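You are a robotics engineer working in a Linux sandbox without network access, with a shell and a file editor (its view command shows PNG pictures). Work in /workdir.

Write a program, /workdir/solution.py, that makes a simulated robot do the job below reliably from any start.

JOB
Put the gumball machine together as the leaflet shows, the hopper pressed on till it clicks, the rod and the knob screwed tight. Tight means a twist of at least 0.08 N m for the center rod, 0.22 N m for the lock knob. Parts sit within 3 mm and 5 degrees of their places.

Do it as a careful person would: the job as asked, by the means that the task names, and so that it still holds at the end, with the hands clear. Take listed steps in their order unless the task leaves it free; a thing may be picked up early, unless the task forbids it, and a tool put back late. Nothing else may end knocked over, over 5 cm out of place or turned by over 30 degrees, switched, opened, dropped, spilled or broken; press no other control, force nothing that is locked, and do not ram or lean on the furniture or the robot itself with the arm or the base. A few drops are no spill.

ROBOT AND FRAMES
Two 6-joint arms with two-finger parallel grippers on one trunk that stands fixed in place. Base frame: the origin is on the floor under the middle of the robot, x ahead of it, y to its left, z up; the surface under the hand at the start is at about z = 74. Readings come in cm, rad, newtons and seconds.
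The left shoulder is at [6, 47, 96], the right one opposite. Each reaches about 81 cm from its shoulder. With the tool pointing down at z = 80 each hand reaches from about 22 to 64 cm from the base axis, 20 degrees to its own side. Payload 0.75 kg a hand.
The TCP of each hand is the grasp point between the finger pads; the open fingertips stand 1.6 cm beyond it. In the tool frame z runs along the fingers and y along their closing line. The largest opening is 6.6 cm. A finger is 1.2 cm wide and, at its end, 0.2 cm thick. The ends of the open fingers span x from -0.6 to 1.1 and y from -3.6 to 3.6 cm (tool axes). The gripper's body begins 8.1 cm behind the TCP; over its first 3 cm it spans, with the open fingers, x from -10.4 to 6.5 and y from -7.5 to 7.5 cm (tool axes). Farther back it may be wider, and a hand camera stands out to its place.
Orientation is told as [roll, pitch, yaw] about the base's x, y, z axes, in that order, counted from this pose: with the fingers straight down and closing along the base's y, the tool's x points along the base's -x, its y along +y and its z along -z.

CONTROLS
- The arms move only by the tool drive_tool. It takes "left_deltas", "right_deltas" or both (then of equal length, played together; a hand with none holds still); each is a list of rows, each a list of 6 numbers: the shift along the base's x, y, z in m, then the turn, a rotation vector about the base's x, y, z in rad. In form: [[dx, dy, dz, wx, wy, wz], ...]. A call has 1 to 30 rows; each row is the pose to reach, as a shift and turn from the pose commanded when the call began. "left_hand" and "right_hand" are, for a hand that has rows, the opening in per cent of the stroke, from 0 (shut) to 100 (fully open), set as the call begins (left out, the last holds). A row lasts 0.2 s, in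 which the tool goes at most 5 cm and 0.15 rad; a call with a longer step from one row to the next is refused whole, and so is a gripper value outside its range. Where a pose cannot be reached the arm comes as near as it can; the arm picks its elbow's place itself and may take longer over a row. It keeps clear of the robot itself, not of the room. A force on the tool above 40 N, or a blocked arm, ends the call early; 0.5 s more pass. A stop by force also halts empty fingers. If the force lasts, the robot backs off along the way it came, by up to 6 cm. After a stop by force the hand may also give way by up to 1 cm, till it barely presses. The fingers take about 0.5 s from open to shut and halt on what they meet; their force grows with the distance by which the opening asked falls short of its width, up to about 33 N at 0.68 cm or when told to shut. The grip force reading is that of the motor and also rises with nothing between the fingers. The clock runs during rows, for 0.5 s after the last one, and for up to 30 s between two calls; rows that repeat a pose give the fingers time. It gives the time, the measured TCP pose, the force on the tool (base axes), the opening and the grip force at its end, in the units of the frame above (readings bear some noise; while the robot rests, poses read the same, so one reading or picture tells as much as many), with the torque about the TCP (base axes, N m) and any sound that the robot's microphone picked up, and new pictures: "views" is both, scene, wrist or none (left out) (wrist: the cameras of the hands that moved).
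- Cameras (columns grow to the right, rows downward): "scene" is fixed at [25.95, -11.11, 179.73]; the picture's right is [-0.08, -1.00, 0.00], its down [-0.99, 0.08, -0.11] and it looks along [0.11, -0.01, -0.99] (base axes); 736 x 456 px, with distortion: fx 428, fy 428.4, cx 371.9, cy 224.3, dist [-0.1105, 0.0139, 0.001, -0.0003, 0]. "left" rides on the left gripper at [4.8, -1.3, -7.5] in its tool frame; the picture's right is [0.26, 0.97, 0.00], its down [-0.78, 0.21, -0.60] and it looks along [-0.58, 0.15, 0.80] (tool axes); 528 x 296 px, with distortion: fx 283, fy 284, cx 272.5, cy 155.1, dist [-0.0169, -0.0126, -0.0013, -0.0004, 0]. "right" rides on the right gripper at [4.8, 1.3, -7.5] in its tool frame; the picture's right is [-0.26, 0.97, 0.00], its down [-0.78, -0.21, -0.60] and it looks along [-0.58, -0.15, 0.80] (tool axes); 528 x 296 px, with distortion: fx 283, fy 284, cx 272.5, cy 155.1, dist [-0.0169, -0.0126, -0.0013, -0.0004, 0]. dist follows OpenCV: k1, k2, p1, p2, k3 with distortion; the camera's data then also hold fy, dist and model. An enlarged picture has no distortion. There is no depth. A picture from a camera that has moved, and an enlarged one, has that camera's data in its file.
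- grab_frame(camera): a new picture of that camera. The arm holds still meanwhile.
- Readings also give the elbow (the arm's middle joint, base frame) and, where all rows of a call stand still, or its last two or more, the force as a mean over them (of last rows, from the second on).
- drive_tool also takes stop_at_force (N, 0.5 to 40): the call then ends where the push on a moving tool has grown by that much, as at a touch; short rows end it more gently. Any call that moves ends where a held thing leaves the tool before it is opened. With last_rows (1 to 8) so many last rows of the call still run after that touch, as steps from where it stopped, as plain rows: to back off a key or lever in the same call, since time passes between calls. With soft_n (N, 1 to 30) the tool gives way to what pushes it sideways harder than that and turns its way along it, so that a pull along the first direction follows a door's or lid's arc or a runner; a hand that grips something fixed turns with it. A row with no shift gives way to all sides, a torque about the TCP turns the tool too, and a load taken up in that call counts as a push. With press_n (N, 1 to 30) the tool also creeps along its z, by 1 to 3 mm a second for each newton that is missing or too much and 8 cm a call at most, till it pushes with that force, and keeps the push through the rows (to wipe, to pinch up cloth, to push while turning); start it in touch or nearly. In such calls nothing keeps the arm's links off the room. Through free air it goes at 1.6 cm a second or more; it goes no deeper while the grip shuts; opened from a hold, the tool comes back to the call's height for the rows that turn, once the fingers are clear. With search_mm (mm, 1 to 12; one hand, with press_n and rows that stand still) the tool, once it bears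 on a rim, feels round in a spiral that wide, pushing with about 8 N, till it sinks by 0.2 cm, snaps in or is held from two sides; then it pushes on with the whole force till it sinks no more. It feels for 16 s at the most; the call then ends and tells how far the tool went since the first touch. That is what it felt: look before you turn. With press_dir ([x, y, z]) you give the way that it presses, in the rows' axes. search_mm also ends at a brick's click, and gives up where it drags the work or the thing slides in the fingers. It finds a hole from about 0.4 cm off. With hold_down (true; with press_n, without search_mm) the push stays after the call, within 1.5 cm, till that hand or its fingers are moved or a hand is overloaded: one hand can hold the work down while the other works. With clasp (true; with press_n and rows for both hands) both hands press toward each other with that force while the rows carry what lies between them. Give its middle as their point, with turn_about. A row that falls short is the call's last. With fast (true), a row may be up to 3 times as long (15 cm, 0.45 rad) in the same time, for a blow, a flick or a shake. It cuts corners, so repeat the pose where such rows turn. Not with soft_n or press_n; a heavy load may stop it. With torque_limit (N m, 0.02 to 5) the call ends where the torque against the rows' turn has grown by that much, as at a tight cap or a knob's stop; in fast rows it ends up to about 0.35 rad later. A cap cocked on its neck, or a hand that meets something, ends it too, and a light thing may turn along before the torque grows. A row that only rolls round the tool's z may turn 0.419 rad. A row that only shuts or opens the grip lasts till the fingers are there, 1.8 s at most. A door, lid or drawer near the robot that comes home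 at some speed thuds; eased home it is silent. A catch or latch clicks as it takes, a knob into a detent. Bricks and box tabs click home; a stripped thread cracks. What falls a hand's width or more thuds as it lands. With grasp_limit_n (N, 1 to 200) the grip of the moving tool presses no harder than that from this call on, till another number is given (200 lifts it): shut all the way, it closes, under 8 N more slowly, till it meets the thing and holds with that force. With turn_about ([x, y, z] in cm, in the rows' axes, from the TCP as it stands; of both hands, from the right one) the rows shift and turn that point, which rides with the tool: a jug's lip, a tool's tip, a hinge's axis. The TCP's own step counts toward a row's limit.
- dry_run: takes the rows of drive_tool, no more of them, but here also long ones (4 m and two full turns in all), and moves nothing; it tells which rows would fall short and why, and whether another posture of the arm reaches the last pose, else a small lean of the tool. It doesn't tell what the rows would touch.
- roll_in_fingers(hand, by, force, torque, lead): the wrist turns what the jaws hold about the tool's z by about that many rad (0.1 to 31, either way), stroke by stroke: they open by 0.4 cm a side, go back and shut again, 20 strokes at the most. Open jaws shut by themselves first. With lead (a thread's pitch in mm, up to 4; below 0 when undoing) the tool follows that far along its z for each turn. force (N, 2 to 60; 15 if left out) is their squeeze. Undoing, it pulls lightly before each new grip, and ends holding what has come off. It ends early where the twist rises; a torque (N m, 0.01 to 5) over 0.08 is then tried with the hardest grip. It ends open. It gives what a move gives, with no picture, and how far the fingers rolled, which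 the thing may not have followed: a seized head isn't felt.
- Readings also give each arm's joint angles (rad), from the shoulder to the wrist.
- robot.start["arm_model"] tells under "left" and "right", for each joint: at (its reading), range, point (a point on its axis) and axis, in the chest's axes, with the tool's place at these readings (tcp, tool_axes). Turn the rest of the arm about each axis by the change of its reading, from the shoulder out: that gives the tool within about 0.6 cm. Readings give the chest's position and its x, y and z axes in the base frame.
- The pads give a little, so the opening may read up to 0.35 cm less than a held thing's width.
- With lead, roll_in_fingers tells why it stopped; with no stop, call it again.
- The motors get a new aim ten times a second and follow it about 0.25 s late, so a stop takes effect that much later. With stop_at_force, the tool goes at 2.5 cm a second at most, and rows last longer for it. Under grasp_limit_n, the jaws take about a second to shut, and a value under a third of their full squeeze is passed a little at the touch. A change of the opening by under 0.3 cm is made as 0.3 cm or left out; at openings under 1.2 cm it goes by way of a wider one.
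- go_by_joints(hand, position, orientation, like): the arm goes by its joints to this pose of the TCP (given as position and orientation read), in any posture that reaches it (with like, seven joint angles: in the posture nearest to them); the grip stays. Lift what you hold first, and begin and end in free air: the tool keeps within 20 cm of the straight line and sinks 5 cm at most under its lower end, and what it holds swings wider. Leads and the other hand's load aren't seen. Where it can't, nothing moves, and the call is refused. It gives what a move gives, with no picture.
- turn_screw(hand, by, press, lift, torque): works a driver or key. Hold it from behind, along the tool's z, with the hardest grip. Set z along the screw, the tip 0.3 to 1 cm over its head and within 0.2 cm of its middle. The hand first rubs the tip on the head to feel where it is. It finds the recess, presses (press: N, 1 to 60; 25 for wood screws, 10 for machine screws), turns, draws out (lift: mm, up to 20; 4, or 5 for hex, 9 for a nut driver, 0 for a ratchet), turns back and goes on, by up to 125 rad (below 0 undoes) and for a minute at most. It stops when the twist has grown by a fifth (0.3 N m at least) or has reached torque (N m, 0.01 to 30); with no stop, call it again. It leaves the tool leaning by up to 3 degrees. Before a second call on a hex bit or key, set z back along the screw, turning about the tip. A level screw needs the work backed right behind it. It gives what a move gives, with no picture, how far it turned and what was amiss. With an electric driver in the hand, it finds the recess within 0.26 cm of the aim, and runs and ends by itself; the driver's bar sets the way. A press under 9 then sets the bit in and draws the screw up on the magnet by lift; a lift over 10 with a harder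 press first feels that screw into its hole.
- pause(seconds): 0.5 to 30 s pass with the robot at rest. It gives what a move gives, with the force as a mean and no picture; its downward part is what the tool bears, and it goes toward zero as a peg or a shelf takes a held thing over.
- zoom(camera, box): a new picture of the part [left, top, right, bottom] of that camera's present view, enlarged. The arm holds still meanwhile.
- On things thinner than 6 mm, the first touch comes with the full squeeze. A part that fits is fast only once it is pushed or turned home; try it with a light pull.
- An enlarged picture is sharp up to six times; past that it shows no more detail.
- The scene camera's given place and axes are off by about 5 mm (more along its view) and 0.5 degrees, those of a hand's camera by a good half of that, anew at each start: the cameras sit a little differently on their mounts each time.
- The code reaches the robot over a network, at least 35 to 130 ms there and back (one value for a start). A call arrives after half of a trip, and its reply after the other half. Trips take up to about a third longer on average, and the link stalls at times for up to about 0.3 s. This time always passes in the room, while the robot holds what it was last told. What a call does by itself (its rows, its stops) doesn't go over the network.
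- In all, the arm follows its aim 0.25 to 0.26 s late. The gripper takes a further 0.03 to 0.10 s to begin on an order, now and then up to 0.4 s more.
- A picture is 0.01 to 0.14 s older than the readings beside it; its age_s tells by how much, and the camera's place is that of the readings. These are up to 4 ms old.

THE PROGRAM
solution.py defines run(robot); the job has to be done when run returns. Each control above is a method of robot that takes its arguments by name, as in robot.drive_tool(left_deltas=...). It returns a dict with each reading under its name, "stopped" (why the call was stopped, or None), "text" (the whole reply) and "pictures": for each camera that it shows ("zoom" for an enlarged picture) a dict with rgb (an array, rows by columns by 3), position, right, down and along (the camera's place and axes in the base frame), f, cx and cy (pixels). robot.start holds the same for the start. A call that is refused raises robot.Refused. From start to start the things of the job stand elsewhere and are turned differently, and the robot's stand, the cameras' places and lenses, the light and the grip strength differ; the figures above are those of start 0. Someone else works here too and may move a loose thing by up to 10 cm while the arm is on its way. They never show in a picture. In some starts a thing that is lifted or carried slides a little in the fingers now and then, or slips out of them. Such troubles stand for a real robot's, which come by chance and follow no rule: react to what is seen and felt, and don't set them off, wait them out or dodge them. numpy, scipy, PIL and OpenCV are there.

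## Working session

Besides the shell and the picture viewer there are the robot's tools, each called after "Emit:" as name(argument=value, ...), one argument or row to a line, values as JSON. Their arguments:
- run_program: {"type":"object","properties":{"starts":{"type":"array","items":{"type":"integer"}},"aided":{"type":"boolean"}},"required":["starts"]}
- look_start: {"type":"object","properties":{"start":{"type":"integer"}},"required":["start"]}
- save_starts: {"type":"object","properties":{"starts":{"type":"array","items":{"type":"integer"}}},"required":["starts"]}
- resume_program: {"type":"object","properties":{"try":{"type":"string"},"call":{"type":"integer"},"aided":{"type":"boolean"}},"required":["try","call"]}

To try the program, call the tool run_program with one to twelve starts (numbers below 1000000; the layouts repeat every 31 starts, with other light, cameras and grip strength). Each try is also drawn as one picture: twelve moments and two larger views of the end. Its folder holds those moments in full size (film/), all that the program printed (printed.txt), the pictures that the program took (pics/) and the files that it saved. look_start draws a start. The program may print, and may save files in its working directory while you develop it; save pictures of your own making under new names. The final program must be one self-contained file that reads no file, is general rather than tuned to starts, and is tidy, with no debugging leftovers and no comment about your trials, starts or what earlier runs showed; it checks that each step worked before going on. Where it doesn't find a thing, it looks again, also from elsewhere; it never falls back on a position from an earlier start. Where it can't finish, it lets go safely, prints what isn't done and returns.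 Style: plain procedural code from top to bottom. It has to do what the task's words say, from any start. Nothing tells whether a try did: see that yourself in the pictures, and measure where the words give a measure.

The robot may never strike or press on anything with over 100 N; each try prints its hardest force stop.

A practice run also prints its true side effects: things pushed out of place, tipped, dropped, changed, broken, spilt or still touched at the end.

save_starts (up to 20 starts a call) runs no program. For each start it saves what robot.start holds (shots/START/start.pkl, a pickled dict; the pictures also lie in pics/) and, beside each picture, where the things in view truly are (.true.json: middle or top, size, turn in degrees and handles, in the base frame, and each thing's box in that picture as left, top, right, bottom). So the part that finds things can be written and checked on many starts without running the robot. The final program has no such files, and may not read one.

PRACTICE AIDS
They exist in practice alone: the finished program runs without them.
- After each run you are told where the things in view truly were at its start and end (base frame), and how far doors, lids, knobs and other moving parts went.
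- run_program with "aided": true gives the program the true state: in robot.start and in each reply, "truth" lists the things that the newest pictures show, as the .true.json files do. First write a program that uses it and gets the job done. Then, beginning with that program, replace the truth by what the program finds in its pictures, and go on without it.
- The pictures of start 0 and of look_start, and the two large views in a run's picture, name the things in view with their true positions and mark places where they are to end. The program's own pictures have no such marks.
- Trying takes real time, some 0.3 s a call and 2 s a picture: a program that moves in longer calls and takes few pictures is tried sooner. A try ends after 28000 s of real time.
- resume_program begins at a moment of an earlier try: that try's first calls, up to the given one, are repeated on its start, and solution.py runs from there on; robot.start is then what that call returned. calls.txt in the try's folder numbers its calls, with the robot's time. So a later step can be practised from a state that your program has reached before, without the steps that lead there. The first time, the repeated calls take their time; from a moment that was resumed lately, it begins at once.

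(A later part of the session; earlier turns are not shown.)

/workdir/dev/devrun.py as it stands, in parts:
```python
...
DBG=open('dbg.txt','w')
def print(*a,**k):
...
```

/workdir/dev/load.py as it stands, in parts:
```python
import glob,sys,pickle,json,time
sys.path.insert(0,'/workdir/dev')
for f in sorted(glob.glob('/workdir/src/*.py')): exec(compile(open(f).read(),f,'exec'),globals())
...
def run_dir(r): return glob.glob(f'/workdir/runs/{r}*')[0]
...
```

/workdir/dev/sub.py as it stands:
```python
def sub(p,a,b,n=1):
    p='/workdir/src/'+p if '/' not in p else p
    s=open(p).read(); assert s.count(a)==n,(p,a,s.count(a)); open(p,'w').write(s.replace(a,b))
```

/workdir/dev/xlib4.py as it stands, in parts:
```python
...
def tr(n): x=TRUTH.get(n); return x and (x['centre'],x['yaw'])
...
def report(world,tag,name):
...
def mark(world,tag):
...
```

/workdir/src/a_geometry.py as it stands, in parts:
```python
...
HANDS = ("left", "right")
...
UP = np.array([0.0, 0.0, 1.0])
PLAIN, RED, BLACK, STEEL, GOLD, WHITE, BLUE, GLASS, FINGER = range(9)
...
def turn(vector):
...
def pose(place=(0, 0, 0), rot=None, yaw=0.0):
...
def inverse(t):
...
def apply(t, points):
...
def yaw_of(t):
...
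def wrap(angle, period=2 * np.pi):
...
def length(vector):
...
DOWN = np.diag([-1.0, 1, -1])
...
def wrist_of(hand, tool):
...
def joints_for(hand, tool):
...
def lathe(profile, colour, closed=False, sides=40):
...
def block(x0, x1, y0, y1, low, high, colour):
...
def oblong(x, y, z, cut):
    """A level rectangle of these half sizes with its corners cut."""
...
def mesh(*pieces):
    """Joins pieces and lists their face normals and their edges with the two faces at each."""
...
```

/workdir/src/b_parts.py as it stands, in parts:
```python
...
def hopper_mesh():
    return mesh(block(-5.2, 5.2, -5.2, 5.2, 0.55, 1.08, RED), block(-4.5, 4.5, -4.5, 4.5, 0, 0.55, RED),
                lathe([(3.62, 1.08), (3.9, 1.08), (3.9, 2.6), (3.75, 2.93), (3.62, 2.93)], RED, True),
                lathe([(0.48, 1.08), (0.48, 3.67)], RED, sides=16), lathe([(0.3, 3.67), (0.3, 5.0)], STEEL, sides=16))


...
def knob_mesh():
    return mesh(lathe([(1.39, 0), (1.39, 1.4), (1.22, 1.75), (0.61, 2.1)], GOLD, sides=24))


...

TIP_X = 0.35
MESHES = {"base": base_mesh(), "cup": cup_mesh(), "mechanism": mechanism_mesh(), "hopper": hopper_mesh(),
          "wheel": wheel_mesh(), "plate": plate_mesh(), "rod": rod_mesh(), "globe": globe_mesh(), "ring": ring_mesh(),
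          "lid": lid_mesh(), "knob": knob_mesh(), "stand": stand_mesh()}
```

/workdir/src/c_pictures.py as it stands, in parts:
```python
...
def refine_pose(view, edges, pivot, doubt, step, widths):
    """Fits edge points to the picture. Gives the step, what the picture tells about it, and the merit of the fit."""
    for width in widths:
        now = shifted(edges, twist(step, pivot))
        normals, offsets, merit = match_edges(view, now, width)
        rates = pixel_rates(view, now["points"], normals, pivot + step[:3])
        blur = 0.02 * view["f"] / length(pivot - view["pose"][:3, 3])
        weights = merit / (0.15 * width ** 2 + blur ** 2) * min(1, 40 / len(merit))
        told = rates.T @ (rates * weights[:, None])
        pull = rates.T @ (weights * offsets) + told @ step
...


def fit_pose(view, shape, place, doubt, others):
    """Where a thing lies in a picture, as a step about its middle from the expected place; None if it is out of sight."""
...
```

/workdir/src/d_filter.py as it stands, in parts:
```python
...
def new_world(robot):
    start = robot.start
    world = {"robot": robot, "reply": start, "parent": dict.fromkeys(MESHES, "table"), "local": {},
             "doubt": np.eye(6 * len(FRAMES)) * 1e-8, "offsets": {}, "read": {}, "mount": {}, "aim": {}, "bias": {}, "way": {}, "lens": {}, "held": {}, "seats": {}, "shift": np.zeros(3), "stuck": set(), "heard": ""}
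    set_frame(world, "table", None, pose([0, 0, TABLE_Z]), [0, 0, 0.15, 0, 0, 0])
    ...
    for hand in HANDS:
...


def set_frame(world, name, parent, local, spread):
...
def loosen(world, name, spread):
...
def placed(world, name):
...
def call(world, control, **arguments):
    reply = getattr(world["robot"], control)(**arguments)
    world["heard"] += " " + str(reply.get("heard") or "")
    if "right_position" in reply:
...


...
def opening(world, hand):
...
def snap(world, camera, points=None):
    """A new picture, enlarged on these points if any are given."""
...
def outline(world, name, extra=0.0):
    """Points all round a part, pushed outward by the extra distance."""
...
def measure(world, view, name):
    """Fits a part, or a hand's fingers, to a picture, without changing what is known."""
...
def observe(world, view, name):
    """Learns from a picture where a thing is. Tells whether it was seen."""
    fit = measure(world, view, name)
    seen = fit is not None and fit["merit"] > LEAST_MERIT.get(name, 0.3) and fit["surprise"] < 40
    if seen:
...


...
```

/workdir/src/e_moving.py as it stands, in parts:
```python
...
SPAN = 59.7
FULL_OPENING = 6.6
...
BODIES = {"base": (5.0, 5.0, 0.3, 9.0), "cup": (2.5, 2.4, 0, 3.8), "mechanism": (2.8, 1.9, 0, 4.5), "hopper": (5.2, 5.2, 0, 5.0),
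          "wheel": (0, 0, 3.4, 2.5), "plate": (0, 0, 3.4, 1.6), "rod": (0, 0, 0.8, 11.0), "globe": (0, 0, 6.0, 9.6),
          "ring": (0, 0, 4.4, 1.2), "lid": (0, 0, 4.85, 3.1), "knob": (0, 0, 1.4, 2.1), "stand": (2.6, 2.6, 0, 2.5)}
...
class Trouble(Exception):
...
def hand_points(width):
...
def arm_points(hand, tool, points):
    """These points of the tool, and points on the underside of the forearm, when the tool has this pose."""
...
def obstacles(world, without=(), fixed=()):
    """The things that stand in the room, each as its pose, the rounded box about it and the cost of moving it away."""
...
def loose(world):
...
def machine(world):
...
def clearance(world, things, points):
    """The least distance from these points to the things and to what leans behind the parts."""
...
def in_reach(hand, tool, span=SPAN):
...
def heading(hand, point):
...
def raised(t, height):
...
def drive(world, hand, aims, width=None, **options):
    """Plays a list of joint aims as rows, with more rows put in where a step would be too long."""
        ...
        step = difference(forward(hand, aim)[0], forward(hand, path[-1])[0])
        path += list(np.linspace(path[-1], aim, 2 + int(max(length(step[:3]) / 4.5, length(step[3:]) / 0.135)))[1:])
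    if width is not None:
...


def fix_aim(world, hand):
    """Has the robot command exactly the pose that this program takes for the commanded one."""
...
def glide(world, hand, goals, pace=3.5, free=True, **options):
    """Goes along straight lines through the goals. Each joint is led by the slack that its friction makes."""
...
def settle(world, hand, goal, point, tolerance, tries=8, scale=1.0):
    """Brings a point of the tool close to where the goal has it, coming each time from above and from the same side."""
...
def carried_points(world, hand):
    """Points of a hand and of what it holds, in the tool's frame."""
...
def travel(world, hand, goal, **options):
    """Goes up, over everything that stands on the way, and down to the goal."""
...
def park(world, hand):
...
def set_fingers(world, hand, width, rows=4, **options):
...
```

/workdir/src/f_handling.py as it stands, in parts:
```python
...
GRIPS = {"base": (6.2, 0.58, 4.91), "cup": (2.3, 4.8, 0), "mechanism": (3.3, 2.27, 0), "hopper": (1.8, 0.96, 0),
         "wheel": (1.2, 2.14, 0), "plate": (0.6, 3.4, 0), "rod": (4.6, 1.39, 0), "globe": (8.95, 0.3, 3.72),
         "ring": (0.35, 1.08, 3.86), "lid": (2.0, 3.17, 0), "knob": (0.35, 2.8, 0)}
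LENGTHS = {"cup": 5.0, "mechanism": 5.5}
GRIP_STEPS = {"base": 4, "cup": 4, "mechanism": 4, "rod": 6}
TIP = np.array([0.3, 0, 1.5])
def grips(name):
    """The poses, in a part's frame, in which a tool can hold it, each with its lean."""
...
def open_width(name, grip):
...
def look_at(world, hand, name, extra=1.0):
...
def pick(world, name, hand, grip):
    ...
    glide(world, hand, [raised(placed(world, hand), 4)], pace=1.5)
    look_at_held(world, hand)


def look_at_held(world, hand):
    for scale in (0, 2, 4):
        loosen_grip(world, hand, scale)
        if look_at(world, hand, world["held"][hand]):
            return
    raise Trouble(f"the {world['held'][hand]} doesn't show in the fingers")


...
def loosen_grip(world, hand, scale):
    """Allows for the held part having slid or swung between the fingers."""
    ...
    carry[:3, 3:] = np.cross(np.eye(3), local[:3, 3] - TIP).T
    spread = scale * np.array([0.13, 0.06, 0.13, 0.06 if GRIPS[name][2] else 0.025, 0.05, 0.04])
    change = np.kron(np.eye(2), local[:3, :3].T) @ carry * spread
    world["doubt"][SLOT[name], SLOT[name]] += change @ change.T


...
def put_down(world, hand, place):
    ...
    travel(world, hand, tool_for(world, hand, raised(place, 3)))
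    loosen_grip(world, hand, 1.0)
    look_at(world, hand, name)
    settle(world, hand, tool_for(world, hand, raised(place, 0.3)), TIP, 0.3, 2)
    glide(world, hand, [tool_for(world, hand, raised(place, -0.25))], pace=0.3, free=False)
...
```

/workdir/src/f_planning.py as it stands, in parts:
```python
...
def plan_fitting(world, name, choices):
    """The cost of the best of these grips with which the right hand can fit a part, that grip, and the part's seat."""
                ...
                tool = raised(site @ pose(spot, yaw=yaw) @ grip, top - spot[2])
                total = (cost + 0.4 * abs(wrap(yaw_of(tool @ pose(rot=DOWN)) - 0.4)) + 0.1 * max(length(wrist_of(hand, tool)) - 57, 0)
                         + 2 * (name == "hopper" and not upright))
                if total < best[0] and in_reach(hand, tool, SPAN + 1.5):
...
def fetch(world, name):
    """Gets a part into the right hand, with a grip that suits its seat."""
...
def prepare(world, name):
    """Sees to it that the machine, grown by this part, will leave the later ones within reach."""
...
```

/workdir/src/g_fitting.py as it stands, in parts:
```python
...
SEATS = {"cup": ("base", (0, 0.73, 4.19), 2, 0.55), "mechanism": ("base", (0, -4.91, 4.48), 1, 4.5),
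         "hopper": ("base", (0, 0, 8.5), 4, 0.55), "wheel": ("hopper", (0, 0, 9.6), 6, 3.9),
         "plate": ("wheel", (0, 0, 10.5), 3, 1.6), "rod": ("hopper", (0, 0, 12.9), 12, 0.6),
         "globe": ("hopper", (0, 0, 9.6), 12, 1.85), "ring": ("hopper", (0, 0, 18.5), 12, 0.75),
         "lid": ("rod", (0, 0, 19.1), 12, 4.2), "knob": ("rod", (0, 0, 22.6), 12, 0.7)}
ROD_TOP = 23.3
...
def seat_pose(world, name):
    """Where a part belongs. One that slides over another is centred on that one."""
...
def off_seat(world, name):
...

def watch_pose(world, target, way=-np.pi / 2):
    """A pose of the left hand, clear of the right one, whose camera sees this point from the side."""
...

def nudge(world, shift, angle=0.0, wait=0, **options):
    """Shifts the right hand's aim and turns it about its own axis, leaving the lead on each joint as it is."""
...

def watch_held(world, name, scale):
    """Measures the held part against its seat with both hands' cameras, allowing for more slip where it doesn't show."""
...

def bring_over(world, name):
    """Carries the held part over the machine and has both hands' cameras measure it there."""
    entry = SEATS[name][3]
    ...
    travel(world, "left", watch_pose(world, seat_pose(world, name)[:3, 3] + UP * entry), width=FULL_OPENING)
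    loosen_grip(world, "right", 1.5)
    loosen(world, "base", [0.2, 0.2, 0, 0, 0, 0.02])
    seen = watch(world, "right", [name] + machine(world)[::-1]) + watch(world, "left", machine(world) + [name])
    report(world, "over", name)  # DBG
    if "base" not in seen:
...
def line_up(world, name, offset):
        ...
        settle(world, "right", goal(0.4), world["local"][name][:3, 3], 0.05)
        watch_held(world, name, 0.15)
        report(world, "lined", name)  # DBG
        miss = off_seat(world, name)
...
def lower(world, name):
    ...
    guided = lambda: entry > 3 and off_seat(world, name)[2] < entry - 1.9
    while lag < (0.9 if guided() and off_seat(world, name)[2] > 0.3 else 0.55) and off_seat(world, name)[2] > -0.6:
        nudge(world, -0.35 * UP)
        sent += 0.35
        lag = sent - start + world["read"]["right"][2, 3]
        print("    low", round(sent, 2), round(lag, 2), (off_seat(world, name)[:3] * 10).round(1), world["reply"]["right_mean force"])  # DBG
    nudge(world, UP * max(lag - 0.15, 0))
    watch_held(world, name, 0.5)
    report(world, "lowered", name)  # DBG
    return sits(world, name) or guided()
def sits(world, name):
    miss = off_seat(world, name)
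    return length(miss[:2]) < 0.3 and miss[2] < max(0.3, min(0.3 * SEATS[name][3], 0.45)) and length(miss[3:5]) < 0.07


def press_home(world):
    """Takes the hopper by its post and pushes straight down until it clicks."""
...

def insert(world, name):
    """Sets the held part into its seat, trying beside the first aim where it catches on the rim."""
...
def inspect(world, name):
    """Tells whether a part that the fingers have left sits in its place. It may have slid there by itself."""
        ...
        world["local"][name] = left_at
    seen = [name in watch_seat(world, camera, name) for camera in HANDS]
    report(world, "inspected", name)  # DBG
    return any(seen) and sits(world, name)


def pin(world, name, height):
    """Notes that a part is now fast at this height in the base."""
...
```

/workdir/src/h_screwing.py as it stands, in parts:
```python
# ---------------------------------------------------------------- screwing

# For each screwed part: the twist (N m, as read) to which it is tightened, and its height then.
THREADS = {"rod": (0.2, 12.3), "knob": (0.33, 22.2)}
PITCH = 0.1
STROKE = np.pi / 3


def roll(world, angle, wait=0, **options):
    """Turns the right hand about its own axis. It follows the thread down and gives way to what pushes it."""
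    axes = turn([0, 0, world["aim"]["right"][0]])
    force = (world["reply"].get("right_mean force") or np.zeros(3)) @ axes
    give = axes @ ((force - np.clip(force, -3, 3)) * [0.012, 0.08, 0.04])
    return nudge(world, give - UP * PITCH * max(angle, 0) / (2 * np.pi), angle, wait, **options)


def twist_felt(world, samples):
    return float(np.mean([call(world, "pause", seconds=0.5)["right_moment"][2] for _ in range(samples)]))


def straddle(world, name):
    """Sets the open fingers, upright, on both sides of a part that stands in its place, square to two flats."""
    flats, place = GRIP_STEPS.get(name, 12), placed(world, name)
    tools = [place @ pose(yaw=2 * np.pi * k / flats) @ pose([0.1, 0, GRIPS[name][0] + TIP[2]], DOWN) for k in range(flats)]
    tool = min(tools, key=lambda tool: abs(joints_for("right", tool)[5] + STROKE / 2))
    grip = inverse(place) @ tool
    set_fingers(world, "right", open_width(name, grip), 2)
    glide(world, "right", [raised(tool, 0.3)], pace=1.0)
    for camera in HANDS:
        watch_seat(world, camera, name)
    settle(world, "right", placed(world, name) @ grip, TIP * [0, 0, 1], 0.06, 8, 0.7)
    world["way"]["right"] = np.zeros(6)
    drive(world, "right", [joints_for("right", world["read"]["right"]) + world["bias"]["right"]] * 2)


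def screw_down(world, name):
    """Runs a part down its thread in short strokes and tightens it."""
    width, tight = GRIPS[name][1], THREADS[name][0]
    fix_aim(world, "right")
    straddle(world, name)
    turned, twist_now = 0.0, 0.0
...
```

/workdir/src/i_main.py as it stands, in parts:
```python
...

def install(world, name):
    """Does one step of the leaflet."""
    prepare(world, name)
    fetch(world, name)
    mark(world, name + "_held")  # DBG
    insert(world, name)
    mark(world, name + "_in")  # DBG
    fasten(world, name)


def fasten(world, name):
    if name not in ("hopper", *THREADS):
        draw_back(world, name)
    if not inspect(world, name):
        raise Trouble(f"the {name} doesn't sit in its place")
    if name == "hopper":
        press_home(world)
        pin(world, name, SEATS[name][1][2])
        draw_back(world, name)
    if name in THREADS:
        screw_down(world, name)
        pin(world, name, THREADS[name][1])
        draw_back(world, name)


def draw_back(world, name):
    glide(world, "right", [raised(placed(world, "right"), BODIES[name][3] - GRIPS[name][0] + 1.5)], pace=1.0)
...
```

```bash
cd /workdir; python3 - <<'EOF'
import sys; sys.path.insert(0,'/workdir/dev')
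from sub import sub
# hopper's plug
sub('b_parts.py','''1.08, RED), block(-4.5, 4.5, -4.5, 4.5, 0, 0.55, RED),''','''1.08, RED),''')
sub('b_parts.py','''TIP_X = 0.35
''','''TIP_X = 0.35
HOPPER_PLUG = mesh(block(-4.5, 4.5, -2.5, 2.5, 0, 0.55, RED))
''')
sub('b_parts.py','''    return mesh(lathe([(1.39, 0), (1.39, 1.4), (1.22, 1.75), (0.61, 2.1)], GOLD, sides=24))''','''    return mesh(lathe([(1.38, 0), (1.38, 1.4), (1.22, 1.75), (0.61, 2.1)], GOLD, sides=24))''')
sub('c_pictures.py','min(1, 40 / len(merit))','min(0.3, 40 / len(merit))')
sub('d_filter.py','LEAST_MERIT.get(name, 0.3)','LEAST_MERIT.get(name, 0.24)')
sub('d_filter.py','"stuck": set(), "heard": ""}','"stuck": set(), "heard": "", "idle twists": []}')
sub('d_filter.py','''    world["heard"] += " " + str(reply.get("heard") or "")''','''    world["heard"] += str(reply.get("heard") or "")''')
sub('e_moving.py','''        path += list(np.linspace(path[-1], aim, 2 + int(max(length(step[:3]) / 4.5, length(step[3:]) / 0.135)))[1:])''','''        rows = max(length(step[:3]) / 4.5, length(step[3:]) / 0.135) / (3 if options.get("fast") else 1)
        path += list(np.linspace(path[-1], aim, 2 + int(rows))[1:])''')
# held parts
sub('f_handling.py','''    look_at_held(world, hand)


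def look_at_held(world, hand):
    for scale in (0, 2, 4):
        loosen_grip(world, hand, scale)
        if look_at(world, hand, world["held"][hand]):
            return
    raise Trouble(f"the {world['held'][hand]} doesn't show in the fingers")
''','''    if not observe_held(world, hand, snap(world, hand, outline(world, name, 1.5))):
        raise Trouble(f"the {name} doesn't show in the fingers")


def observe_held(world, hand, view):
    """Learns from a picture where a held part is. It is taken to have slid if it fits clearly better somewhere else."""
    name, doubt = world["held"][hand], world["doubt"].copy()
    near = measure(world, view, name)
    loosen_grip(world, hand, 4)
    far = measure(world, view, name)
    if not (near and far and far["count"] > 60 and far["merit"] > near["merit"] * (near["surprise"] < 40) + 0.07):
        world["doubt"] = doubt
    else: print("   SLID", name, view["camera"], round(near["merit"], 2), round(far["merit"], 2), (far["step"] * [10, 10, 10, 57, 57, 57]).round(1))  # DBG
    return observe(world, view, name)
''')
sub('f_handling.py','''0.06 if GRIPS[name][2] else 0.025, 0.05, 0.04])
''','''0.06 if GRIPS[name][2] else 0.025, 0.05, 0.04])
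    spread[3:] *= 0.25 if name == "knob" else 1
''')
sub('f_handling.py','''    loosen_grip(world, hand, 1.0)
    look_at(world, hand, name)
''','''    loosen_grip(world, hand, 0.5)
    observe_held(world, hand, snap(world, hand, outline(world, name, 1.5)))
''')
sub('f_handling.py','"knob": (0.35, 2.8, 0)}','"knob": (0.35, 2.72, 0)}')
sub('g_fitting.py','''"hopper": ("base", (0, 0, 8.5), 4, 0.55)''','''"hopper": ("base", (0, 0, 8.5), 2, 0.55)''')
sub('g_fitting.py','(0, 0, 22.6), 12, 0.7)','(0, 0, 22.75), 12, 0.55)')
s=open('/workdir/src/g_fitting.py').read()
a=s.index('def watch_pose'); b=s.index('def nudge')
s=s[:a]+'''def watch_pose(world, target, best_lean=0.45, ray=(-0.62, 0.08, 0.78)):
    """A pose of the left hand, clear of the right one, whose camera sees this point from the side along the ray."""
    things, points = obstacles(world), hand_points(FULL_OPENING)
    other = arm_points("right", placed(world, "right"), carried_points(world, "right"))
    choices = [(abs(wrap(yaw + np.pi / 2)) + distance / 12 + 1.5 * abs(lean - best_lean), yaw, lean, distance)
               for yaw in heading("left", target) + np.linspace(-0.9, 0.9, 13) for lean in np.arange(0.15, 0.8, 0.15)
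               for distance in (30, 33, 36, 40, 45) if lean > best_lean - 0.31]
    for _, yaw, lean, distance in sorted(choices):
        rot = turn([0, 0, yaw]) @ turn([0, -lean, 0]) @ DOWN
        tool = pose(target - rot @ (world["mount"]["left"][:3, 3] + distance * np.array(ray)), rot)
        spots = arm_points("left", tool, points)
        if in_reach("left", tool, SPAN - 1) and clearance(world, things, spots) > 3 and np.linalg.norm(spots[:, None] - other, axis=2).min() > 8:
            return tool
    raise Trouble("the left hand has no place from which to watch")


def watch(world, camera, name, points):
    """Measures a part and the machine in a picture enlarged on these points. Gives the names of those that were seen."""
    view, names = snap(world, camera, points), machine(world)[::-1]
    if world["held"].get("right") != name:
        return [other for other in dict.fromkeys([name] + names) if observe(world, view, other)]
    if camera == "right":
        return [name] * observe_held(world, "right", view) + [other for other in names if observe(world, view, other)]
    return [other for other in names[::-1] if observe(world, view, other)] + [name] * observe_held(world, "right", view)


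def watch_seat(world, name):
    """Has both hands' cameras measure a part where it meets its seat. Tells whether either saw it."""
    radius = 0.75 * max(BODIES[name][:3]) + 1.8
    points = placed(world, name)[:3, 3] + np.mgrid[-radius:radius:2j, -radius:radius:2j, -3:3:2j].reshape(3, -1).T
    return name in watch(world, "right", name, points) + watch(world, "left", name, points)


def square_up_hopper(world):
    """The plug under the hopper is oblong. Holds the hopper up for the left hand's camera to see which way that lies."""
    grip = inverse(world["local"]["hopper"])
    place = pose([30, -10, 111], yaw=1.0 - yaw_of(grip @ pose(rot=DOWN)))
    travel(world, "right", place @ grip)
    travel(world, "left", watch_pose(world, place[:3, 3], 0.95, (-0.83, 0.1, 0.55)), width=FULL_OPENING)
    view = snap(world, "left", outline(world, "hopper", 2.0))
    observe_held(world, "right", view)
    view["pose"], place = placed(world, "left eye"), placed(world, "hopper")
    fits = [fit_pose(view, HOPPER_PLUG, place @ pose(yaw=yaw), np.diag([3e-3] * 3 + [1e-5] * 3), [(MESHES["hopper"], place)])
            for yaw in (0, np.pi / 2)]
    print("   plug", [fit and round(fit["merit"], 2) for fit in fits], tr("hopper"), round(np.degrees(yaw_of(place))))  # DBG
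    if not all(fits):
        raise Trouble("the hopper's plug doesn't show")
    if fits[1]["merit"] > fits[0]["merit"]:
        set_frame(world, "hopper", "right", world["local"]["hopper"] @ pose(yaw=np.pi / 2), np.zeros(6))
        loosen_grip(world, "right", 1.0)
    park(world, "left")
    world["seats"]["hopper"] = plan_fitting(world, "hopper", [(0, "right", inverse(world["local"]["hopper"]))])[2]
    if world["seats"]["hopper"] is None:
        raise Trouble("the hopper can't be turned to fit")


'''+s[b:]
a=s.index('def watch_held'); b=s.index('def bring_over')
s=s[:a]+s[b:]
open('/workdir/src/g_fitting.py','w').write(s)
sub('g_fitting.py','''    loosen_grip(world, "right", 1.5)
    loosen(world, "base", [0.2, 0.2, 0, 0, 0, 0.02])
    seen = watch(world, "right", [name] + machine(world)[::-1]) + watch(world, "left", machine(world) + [name])
''','''    loosen_grip(world, "right", 1.0)
    loosen(world, "base", [0.2, 0.2, 0, 0, 0, 0.02])
    points = np.vstack([outline(world, other, 0.7) for other in machine(world) + [name]])
    seen = watch(world, "right", name, points) + watch(world, "left", name, points)
''')
sub('g_fitting.py','''        watch_held(world, name, 0.15)
''','''        loosen_grip(world, "right", 0.15)
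        watch_seat(world, name)
''')
sub('g_fitting.py','''    watch_held(world, name, 0.5)
''','''    loosen_grip(world, "right", 0.5)
    watch_seat(world, name)
''')
sub('g_fitting.py','''    while lag < (0.9 if guided() and off_seat(world, name)[2] > 0.3 else 0.55) and off_seat(world, name)[2] > -0.6:
        nudge(world, -0.35 * UP)
        sent += 0.35
''','''    step, enough = (0.2, 0.33) if name in THREADS else (0.35, 0.55)
    while lag < (0.9 if guided() and off_seat(world, name)[2] > 0.3 else enough) and off_seat(world, name)[2] > -0.6:
        nudge(world, -step * UP)
        sent += step
''')
s=open('/workdir/src/g_fitting.py').read()
a=s.index('def press_home'); b=s.index('def insert')
s=s[:a]+'''def latched(world):
    """The hopper's catch snaps when it takes and pops when it lets go."""
    return world["heard"].rfind("snap") > world["heard"].rfind("pop")


def press_home(world, name):
    """Takes the topmost part by its middle and pushes straight down until the hopper clicks."""
    straddle(world, name)
    set_fingers(world, "right", 0, 5, grasp_limit_n=200)
    aside = off_seat(world, "hopper")[:3] * [1, 1, 0]
    if length(aside) > 0.15:
        nudge(world, -aside)
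    way, first = -UP - 0.16 * turn([0, 0, world["aim"]["right"][0]])[:, 0], world["aim"]["right"]
    for _ in range(10):
        if latched(world) or nudge(world, 0.5 * way)["stopped"]:
            break
        print("    press", world["reply"]["right_ft_force"], tr("hopper"))  # DBG
    drive(world, "right", [first] * 3)
    set_fingers(world, "right", GRIPS[name][1] + 1.3)
    if not latched(world):
        raise Trouble("the hopper doesn't click")
    pin(world, "hopper", SEATS["hopper"][1][2])


'''+s[b:]
open('/workdir/src/g_fitting.py','w').write(s)
sub('g_fitting.py','''    bring_over(world, name)
    for x, y''','''    if name == "hopper":
        square_up_hopper(world)
    bring_over(world, name)
    for x, y''')
sub('g_fitting.py','''    seen = [name in watch_seat(world, camera, name) for camera in HANDS]
    report(world, "inspected", name)  # DBG
    return any(seen) and sits(world, name)
''','''    seen = watch_seat(world, name)
    report(world, "inspected", name)  # DBG
    return seen and sits(world, name)


def revisit(world, name):
    """Brings the empty hands back to a part that was left on the machine. Tells whether it sits in its place."""
    place = seat_pose(world, name)
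    top = max(placed(world, other)[2, 3] + BODIES[other][3] for other in machine(world))
    travel(world, "right", pose([*place[:2, 3], top + 3.5], turn([0, 0, 0.4]) @ DOWN), width=FULL_OPENING)
    travel(world, "left", watch_pose(world, place[:3, 3]), width=FULL_OPENING)
    loosen(world, "base", [0.2, 0.2, 0, 0, 0, 0.03])
    loosen(world, name, [0.1, 0.1, 0.2, 0.02, 0.02, 0.05])
    if "hopper" in machine(world) and not latched(world):
        loosen(world, "hopper", [0.3, 0.3, 0.05, 0.01, 0.01, 0.03])
    for camera in HANDS:
        watch(world, camera, "base", np.vstack([outline(world, other, 0.7) for other in machine(world)]))
    return inspect(world, name)
''')
sub('g_fitting.py','''    return length(miss[:2]) < 0.3 and miss[2] <''','''    return length(miss[:2]) < 0.3 and miss[2] <''')
open('/workdir/src/h_screwing.py','w').write('''# ---------------------------------------------------------------- screwing

# For each screwed part: the twist (N m) beyond which it counts as tight, and its height then.
THREADS = {"rod": (0.13, 12.3), "knob": (0.26, 22.2)}
PITCH = 0.1
STROKE = np.pi / 3
FREE_STROKES = 31


def roll(world, angle, wait=0, push=0.0, **options):
    """Turns the right hand about its own axis. It follows the thread down and gives way to what pushes it."""
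    axes = turn([0, 0, world["aim"]["right"][0]])
    force = (world["reply"].get("right_mean force") or np.zeros(3)) @ axes - push * UP
    give = axes @ ((force - np.clip(force, -1, 1)) * [0.012, 0.06, 0.03])
    reply = nudge(world, give - UP * PITCH * angle / (2 * np.pi), angle, wait, **options)
    if reply["stopped"] or not latched(world):
        raise Trouble("the hand was stopped while it turned" if reply["stopped"] else "the hopper has come loose")
    return reply["right_moment"][2]


def roll_back(world, name, angle):
    nudge(world, np.zeros(3), -angle, 2, width=GRIPS[name][1] + 1.3, fast=True)


def straddle(world, name):
    """Sets the open fingers, upright, on both sides of a part that stands in its place, square to two flats."""
    flats, place = GRIP_STEPS.get(name, 12), placed(world, name)
    tools = [pose(place[:3, 3], yaw=yaw_of(place) + 2 * np.pi * k / flats) @ pose([0.1, 0, GRIPS[name][0] + TIP[2]], DOWN) for k in range(flats)]
    tool = min(tools, key=lambda tool: abs(joints_for("right", tool)[5] + STROKE / 2))
    set_fingers(world, "right", open_width(name, tool), 2)
    glide(world, "right", [raised(tool, 0.3)], pace=1.0)
    watch_seat(world, name)
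    settle(world, "right", pose(placed(world, name)[:3, 3] - place[:3, 3]) @ tool, TIP * [0, 0, 1], 0.06, 8, 0.7)
    world["way"]["right"] = np.zeros(6)
    drive(world, "right", [joints_for("right", world["read"]["right"]) + world["bias"]["right"]] * 2)


def run_down(world, name):
    """Runs a part down the free length of its thread with a light grip, noting the twist that reads as none."""
    twists = world["idle twists"]
    while len(twists) < FREE_STROKES and (len(twists) < 6 or np.mean(twists[-2:]) < np.median(twists) + 0.08):
        twists.append(roll(world, STROKE, 3, width=0, grasp_limit_n=14))
        print("   ", len(twists), twists[-1], world["reply"]["right_mean force"], opening(world, "right"), tr(name))  # DBG
        roll_back(world, name, STROKE)
    return np.median(twists)


def tighten(world, name, idle):
    """Turns on in small steps, and with the hardest grip once the twist rises, until it has clearly passed the mark."""
    seated, excess, turned = False, 0.0, 0.0
    while turned < 4 * np.pi:
        set_fingers(world, "right", 0, 3, grasp_limit_n=200 if seated else 14)
        stroke, most = 0.0, STROKE / 2 if seated and name == "knob" else STROKE
        while stroke < most - 0.01:
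            step = min(STROKE / 12 if seated else STROKE / 3, most - stroke)
            twist_now = roll(world, step, push=6.0 * seated, **({"grasp_limit_n": 200, "width": 0} if seated else {})) - idle
            if twist_now > 0.03:
                twist_now = (twist_now + call(world, "pause", seconds=0.5)["right_moment"][2] - idle) / 2
            stroke, turned = stroke + step, turned + step * (3 if seated else 1)
            seated, excess = seated or twist_now > 0.05, excess + max(twist_now - THREADS[name][0], 0)
            print("   ", round(np.degrees(stroke)), round(twist_now, 3), world["reply"]["right_mean force"], opening(world, "right"), tr(name), tr("base"))  # DBG
            if excess > 0.2:
                roll_back(world, name, 0)
                return
        roll_back(world, name, stroke)
    raise Trouble(f"the {name} doesn't get tight")


def screw_down(world, name):
    fix_aim(world, "right")
    straddle(world, name)
    idle = run_down(world, name)
    mark(world, name + "_run")  # DBG
    tighten(world, name, idle)
    pin(world, name, THREADS[name][1])


''')
s=open('/workdir/src/i_main.py').read()
a=s.index('def install'); b=s.index('def draw_back')
s=s[:a]+'''def install(world, name):
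    """Does one step of the leaflet, or what is left of it."""
    centred = name in ("hopper", *THREADS)
    if name in loose(world) or not revisit(world, name):
        prepare(world, name)
        fetch(world, name)
        world["idle twists"] = []
        mark(world, name + "_held")  # DBG
        insert(world, name)
        mark(world, name + "_in")  # DBG
        if not centred:
            draw_back(world, name)
        if not inspect(world, name):
            raise Trouble(f"the {name} doesn't sit in its place")
    if centred:
        if not latched(world):
            press_home(world, name)
        if name in THREADS:
            screw_down(world, name)
        draw_back(world, name)
        if not latched(world):
            raise Trouble("the hopper has come loose")


'''+s[b:]
open('/workdir/src/i_main.py','w').write(s)
sub('f_planning.py','''                         + 2 * (name == "hopper" and not upright))''',''')''')
sub('f_planning.py','''0.1 * max(length(wrist_of(hand, tool)) - 57, 0)
)''','''0.1 * max(length(wrist_of(hand, tool)) - 57, 0))''')
EOF
grep -n "watch_seat\|watch(" src/*.py | cut -c1-140; cat > dev/q4.py <<'EOF'
from load import *
w,t,n=pickle.load(open(run_dir('041_start20')+'/cp_hopper_held.pkl','rb'))
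for grip,lean in [g for g in grips('hopper')][::24]:
    w['local']['hopper']=inverse(grip)
    place = pose([30, -10, 111], yaw=1.0 - yaw_of(grip @ pose(rot=DOWN))); T=place@grip; w['read']['right']=T
    L=watch_pose(w, place[:3, 3], 0.95, (-0.83, 0.1, 0.55)); cam=apply(L,w['mount']['left'][:3,3])
    print(lean,in_reach('right',T),joints_for('right',T),length(wrist_of('right',T)).__round__(1),'cam',cam,joints_for('left',L))
    for q in range(4):
        g=pose(yaw=q*np.pi/4)@grip; c,_,seat=plan_fitting(w,'hopper',[(0,'right',g)]); print('    ',round(c,2),end='')
    print()
EOF
dev/py dev/q4.py
```

```text
src/g_fitting.py:43:def watch(world, camera, name, points):
src/g_fitting.py:53:def watch_seat(world, name):
src/g_fitting.py:57:    return name in watch(world, "right", name, points) + watch(world, "left", name, points)
src/g_fitting.py:99:    seen = watch(world, "right", name, points) + watch(world, "left", name, points)
src/g_fitting.py:112:        watch_seat(world, name)
src/g_fitting.py:131:    watch_seat(world, name)
src/g_fitting.py:186:    seen = watch_seat(world, name)
src/g_fitting.py:202:        watch(world, camera, "base", np.vstack([outline(world, other, 0.7) for other in machine(world)]))
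src/h_screwing.py:32:    watch_seat(world, name)
0 True [ 1.    0.41  0.71  0.    2.03 -0.  ] 58.6 cam [ 23.53  21.93 105.61] [-0.83 -0.25  2.11 -0.64  0.75  1.  ]
     0.46     0.48     0.16     0.15
0.17 True [ 1.    0.23  0.99  0.    1.75 -0.  ] 55.9 cam [ 28.52  19.58 106.1 ] [-0.75 -0.07  1.9  -0.72  0.91  1.21]
     0.46     0.48     0.16     0.15
0.33 True [ 0.99  0.09  1.2   0.    1.51 -0.01] 53.1 cam [ 28.52  19.58 106.1 ] [-0.75 -0.07  1.9  -0.72  0.91  1.21]
     0.46     0.48     0.16     0.15
0.48 True [ 0.99 -0.02  1.38  0.    1.3  -0.01] 50.2 cam [ 28.52  19.58 106.1 ] [-0.75 -0.07  1.9  -0.72  0.91  1.21]
     0.46     0.48     0.16     0.15
0.62 True [ 0.99 -0.11  1.54  0.    1.09 -0.01] 47.5 cam [ 28.52  19.58 106.1 ] [-0.75 -0.07  1.9  -0.72  0.91  1.21]
     0.46     0.48     0.16     0.15
0.75 True [ 0.99 -0.19  1.67  0.01  0.9  -0.01] 44.8 cam [ 28.52  19.58 106.1 ] [-0.75 -0.07  1.9  -0.72  0.91  1.21]
     0.46     0.48     0.16     inf
0.88 True [ 0.99 -0.25  1.8   0.01  0.71 -0.01] 42.1 cam [ 28.52  19.58 106.1 ] [-0.75 -0.07  1.9  -0.72  0.91  1.21]
     inf     0.48     inf     inf
```

```bash
cd /workdir; ls; ls src dev; wc -l src/*; cat dev/mk.sh; cat dev/lg.sh
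```

```text
dev
pics
runs
shots
solution.py
src
start0
dev:
P.json
an3.py
an3b.py
an3c.py
an4.py
an4b.py
an5.py
cal.py
colstat.py
cp_a.pkl
cp_c.pkl
cp_e.pkl
cp_f.pkl
cp_g.pkl
cp_jlid.pkl
cp_jring.pkl
devrun.py
ds.py
e1.py
e2.py
e3.py
e4.py
e5.py
e6.py
fd.py
fingfit.py
fingfit2.py
fingfit3.py
kin.py
lg.sh
lib0.py
load.py
mk.sh
mont.py
ms.py
pics.py
plansim.py
planview.py
plot.py
ps.sh
py
q1.py
q2.py
q3.py
q4.py
sh.py
shapefit.py
shapes.py
sub.py
t1.py
t2.py
truth.py
vis.py
x1.py
x10.py
x11.py
x12.py
x13.py
x14.py
x15.py
x16.py
x2.py
x3.py
x4.py
x5.py
x6.py
x7.py
x8.py
x9.py
xfull.py
xlib.py
xlib2.py
xlib3.py
xlib4.py

src:
a_geometry.py
b_parts.py
c_pictures.py
d_filter.py
d_finding.py
e_moving.py
f_handling.py
f_planning.py
g_fitting.py
h_screwing.py
i_main.py
  169 src/a_geometry.py
   89 src/b_parts.py
  224 src/c_pictures.py
  185 src/d_filter.py
  163 src/d_finding.py
  228 src/e_moving.py
  153 src/f_handling.py
  251 src/f_planning.py
  212 src/g_fitting.py
   77 src/h_screwing.py
   68 src/i_main.py
 1819 total
#!/bin/bash
cd /workdir; cat src/*.py dev/devrun.py "$@" > solution.py; python3 -m py_compile solution.py && rm -rf __pycache__
#!/bin/bash
# brief log of a run
grep -v "^   obs\|tried\|^    low\|^    press\|^CHECK\|pick miss" /workdir/runs/$1/dbg.txt | cut -c1-${2:-170}
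```

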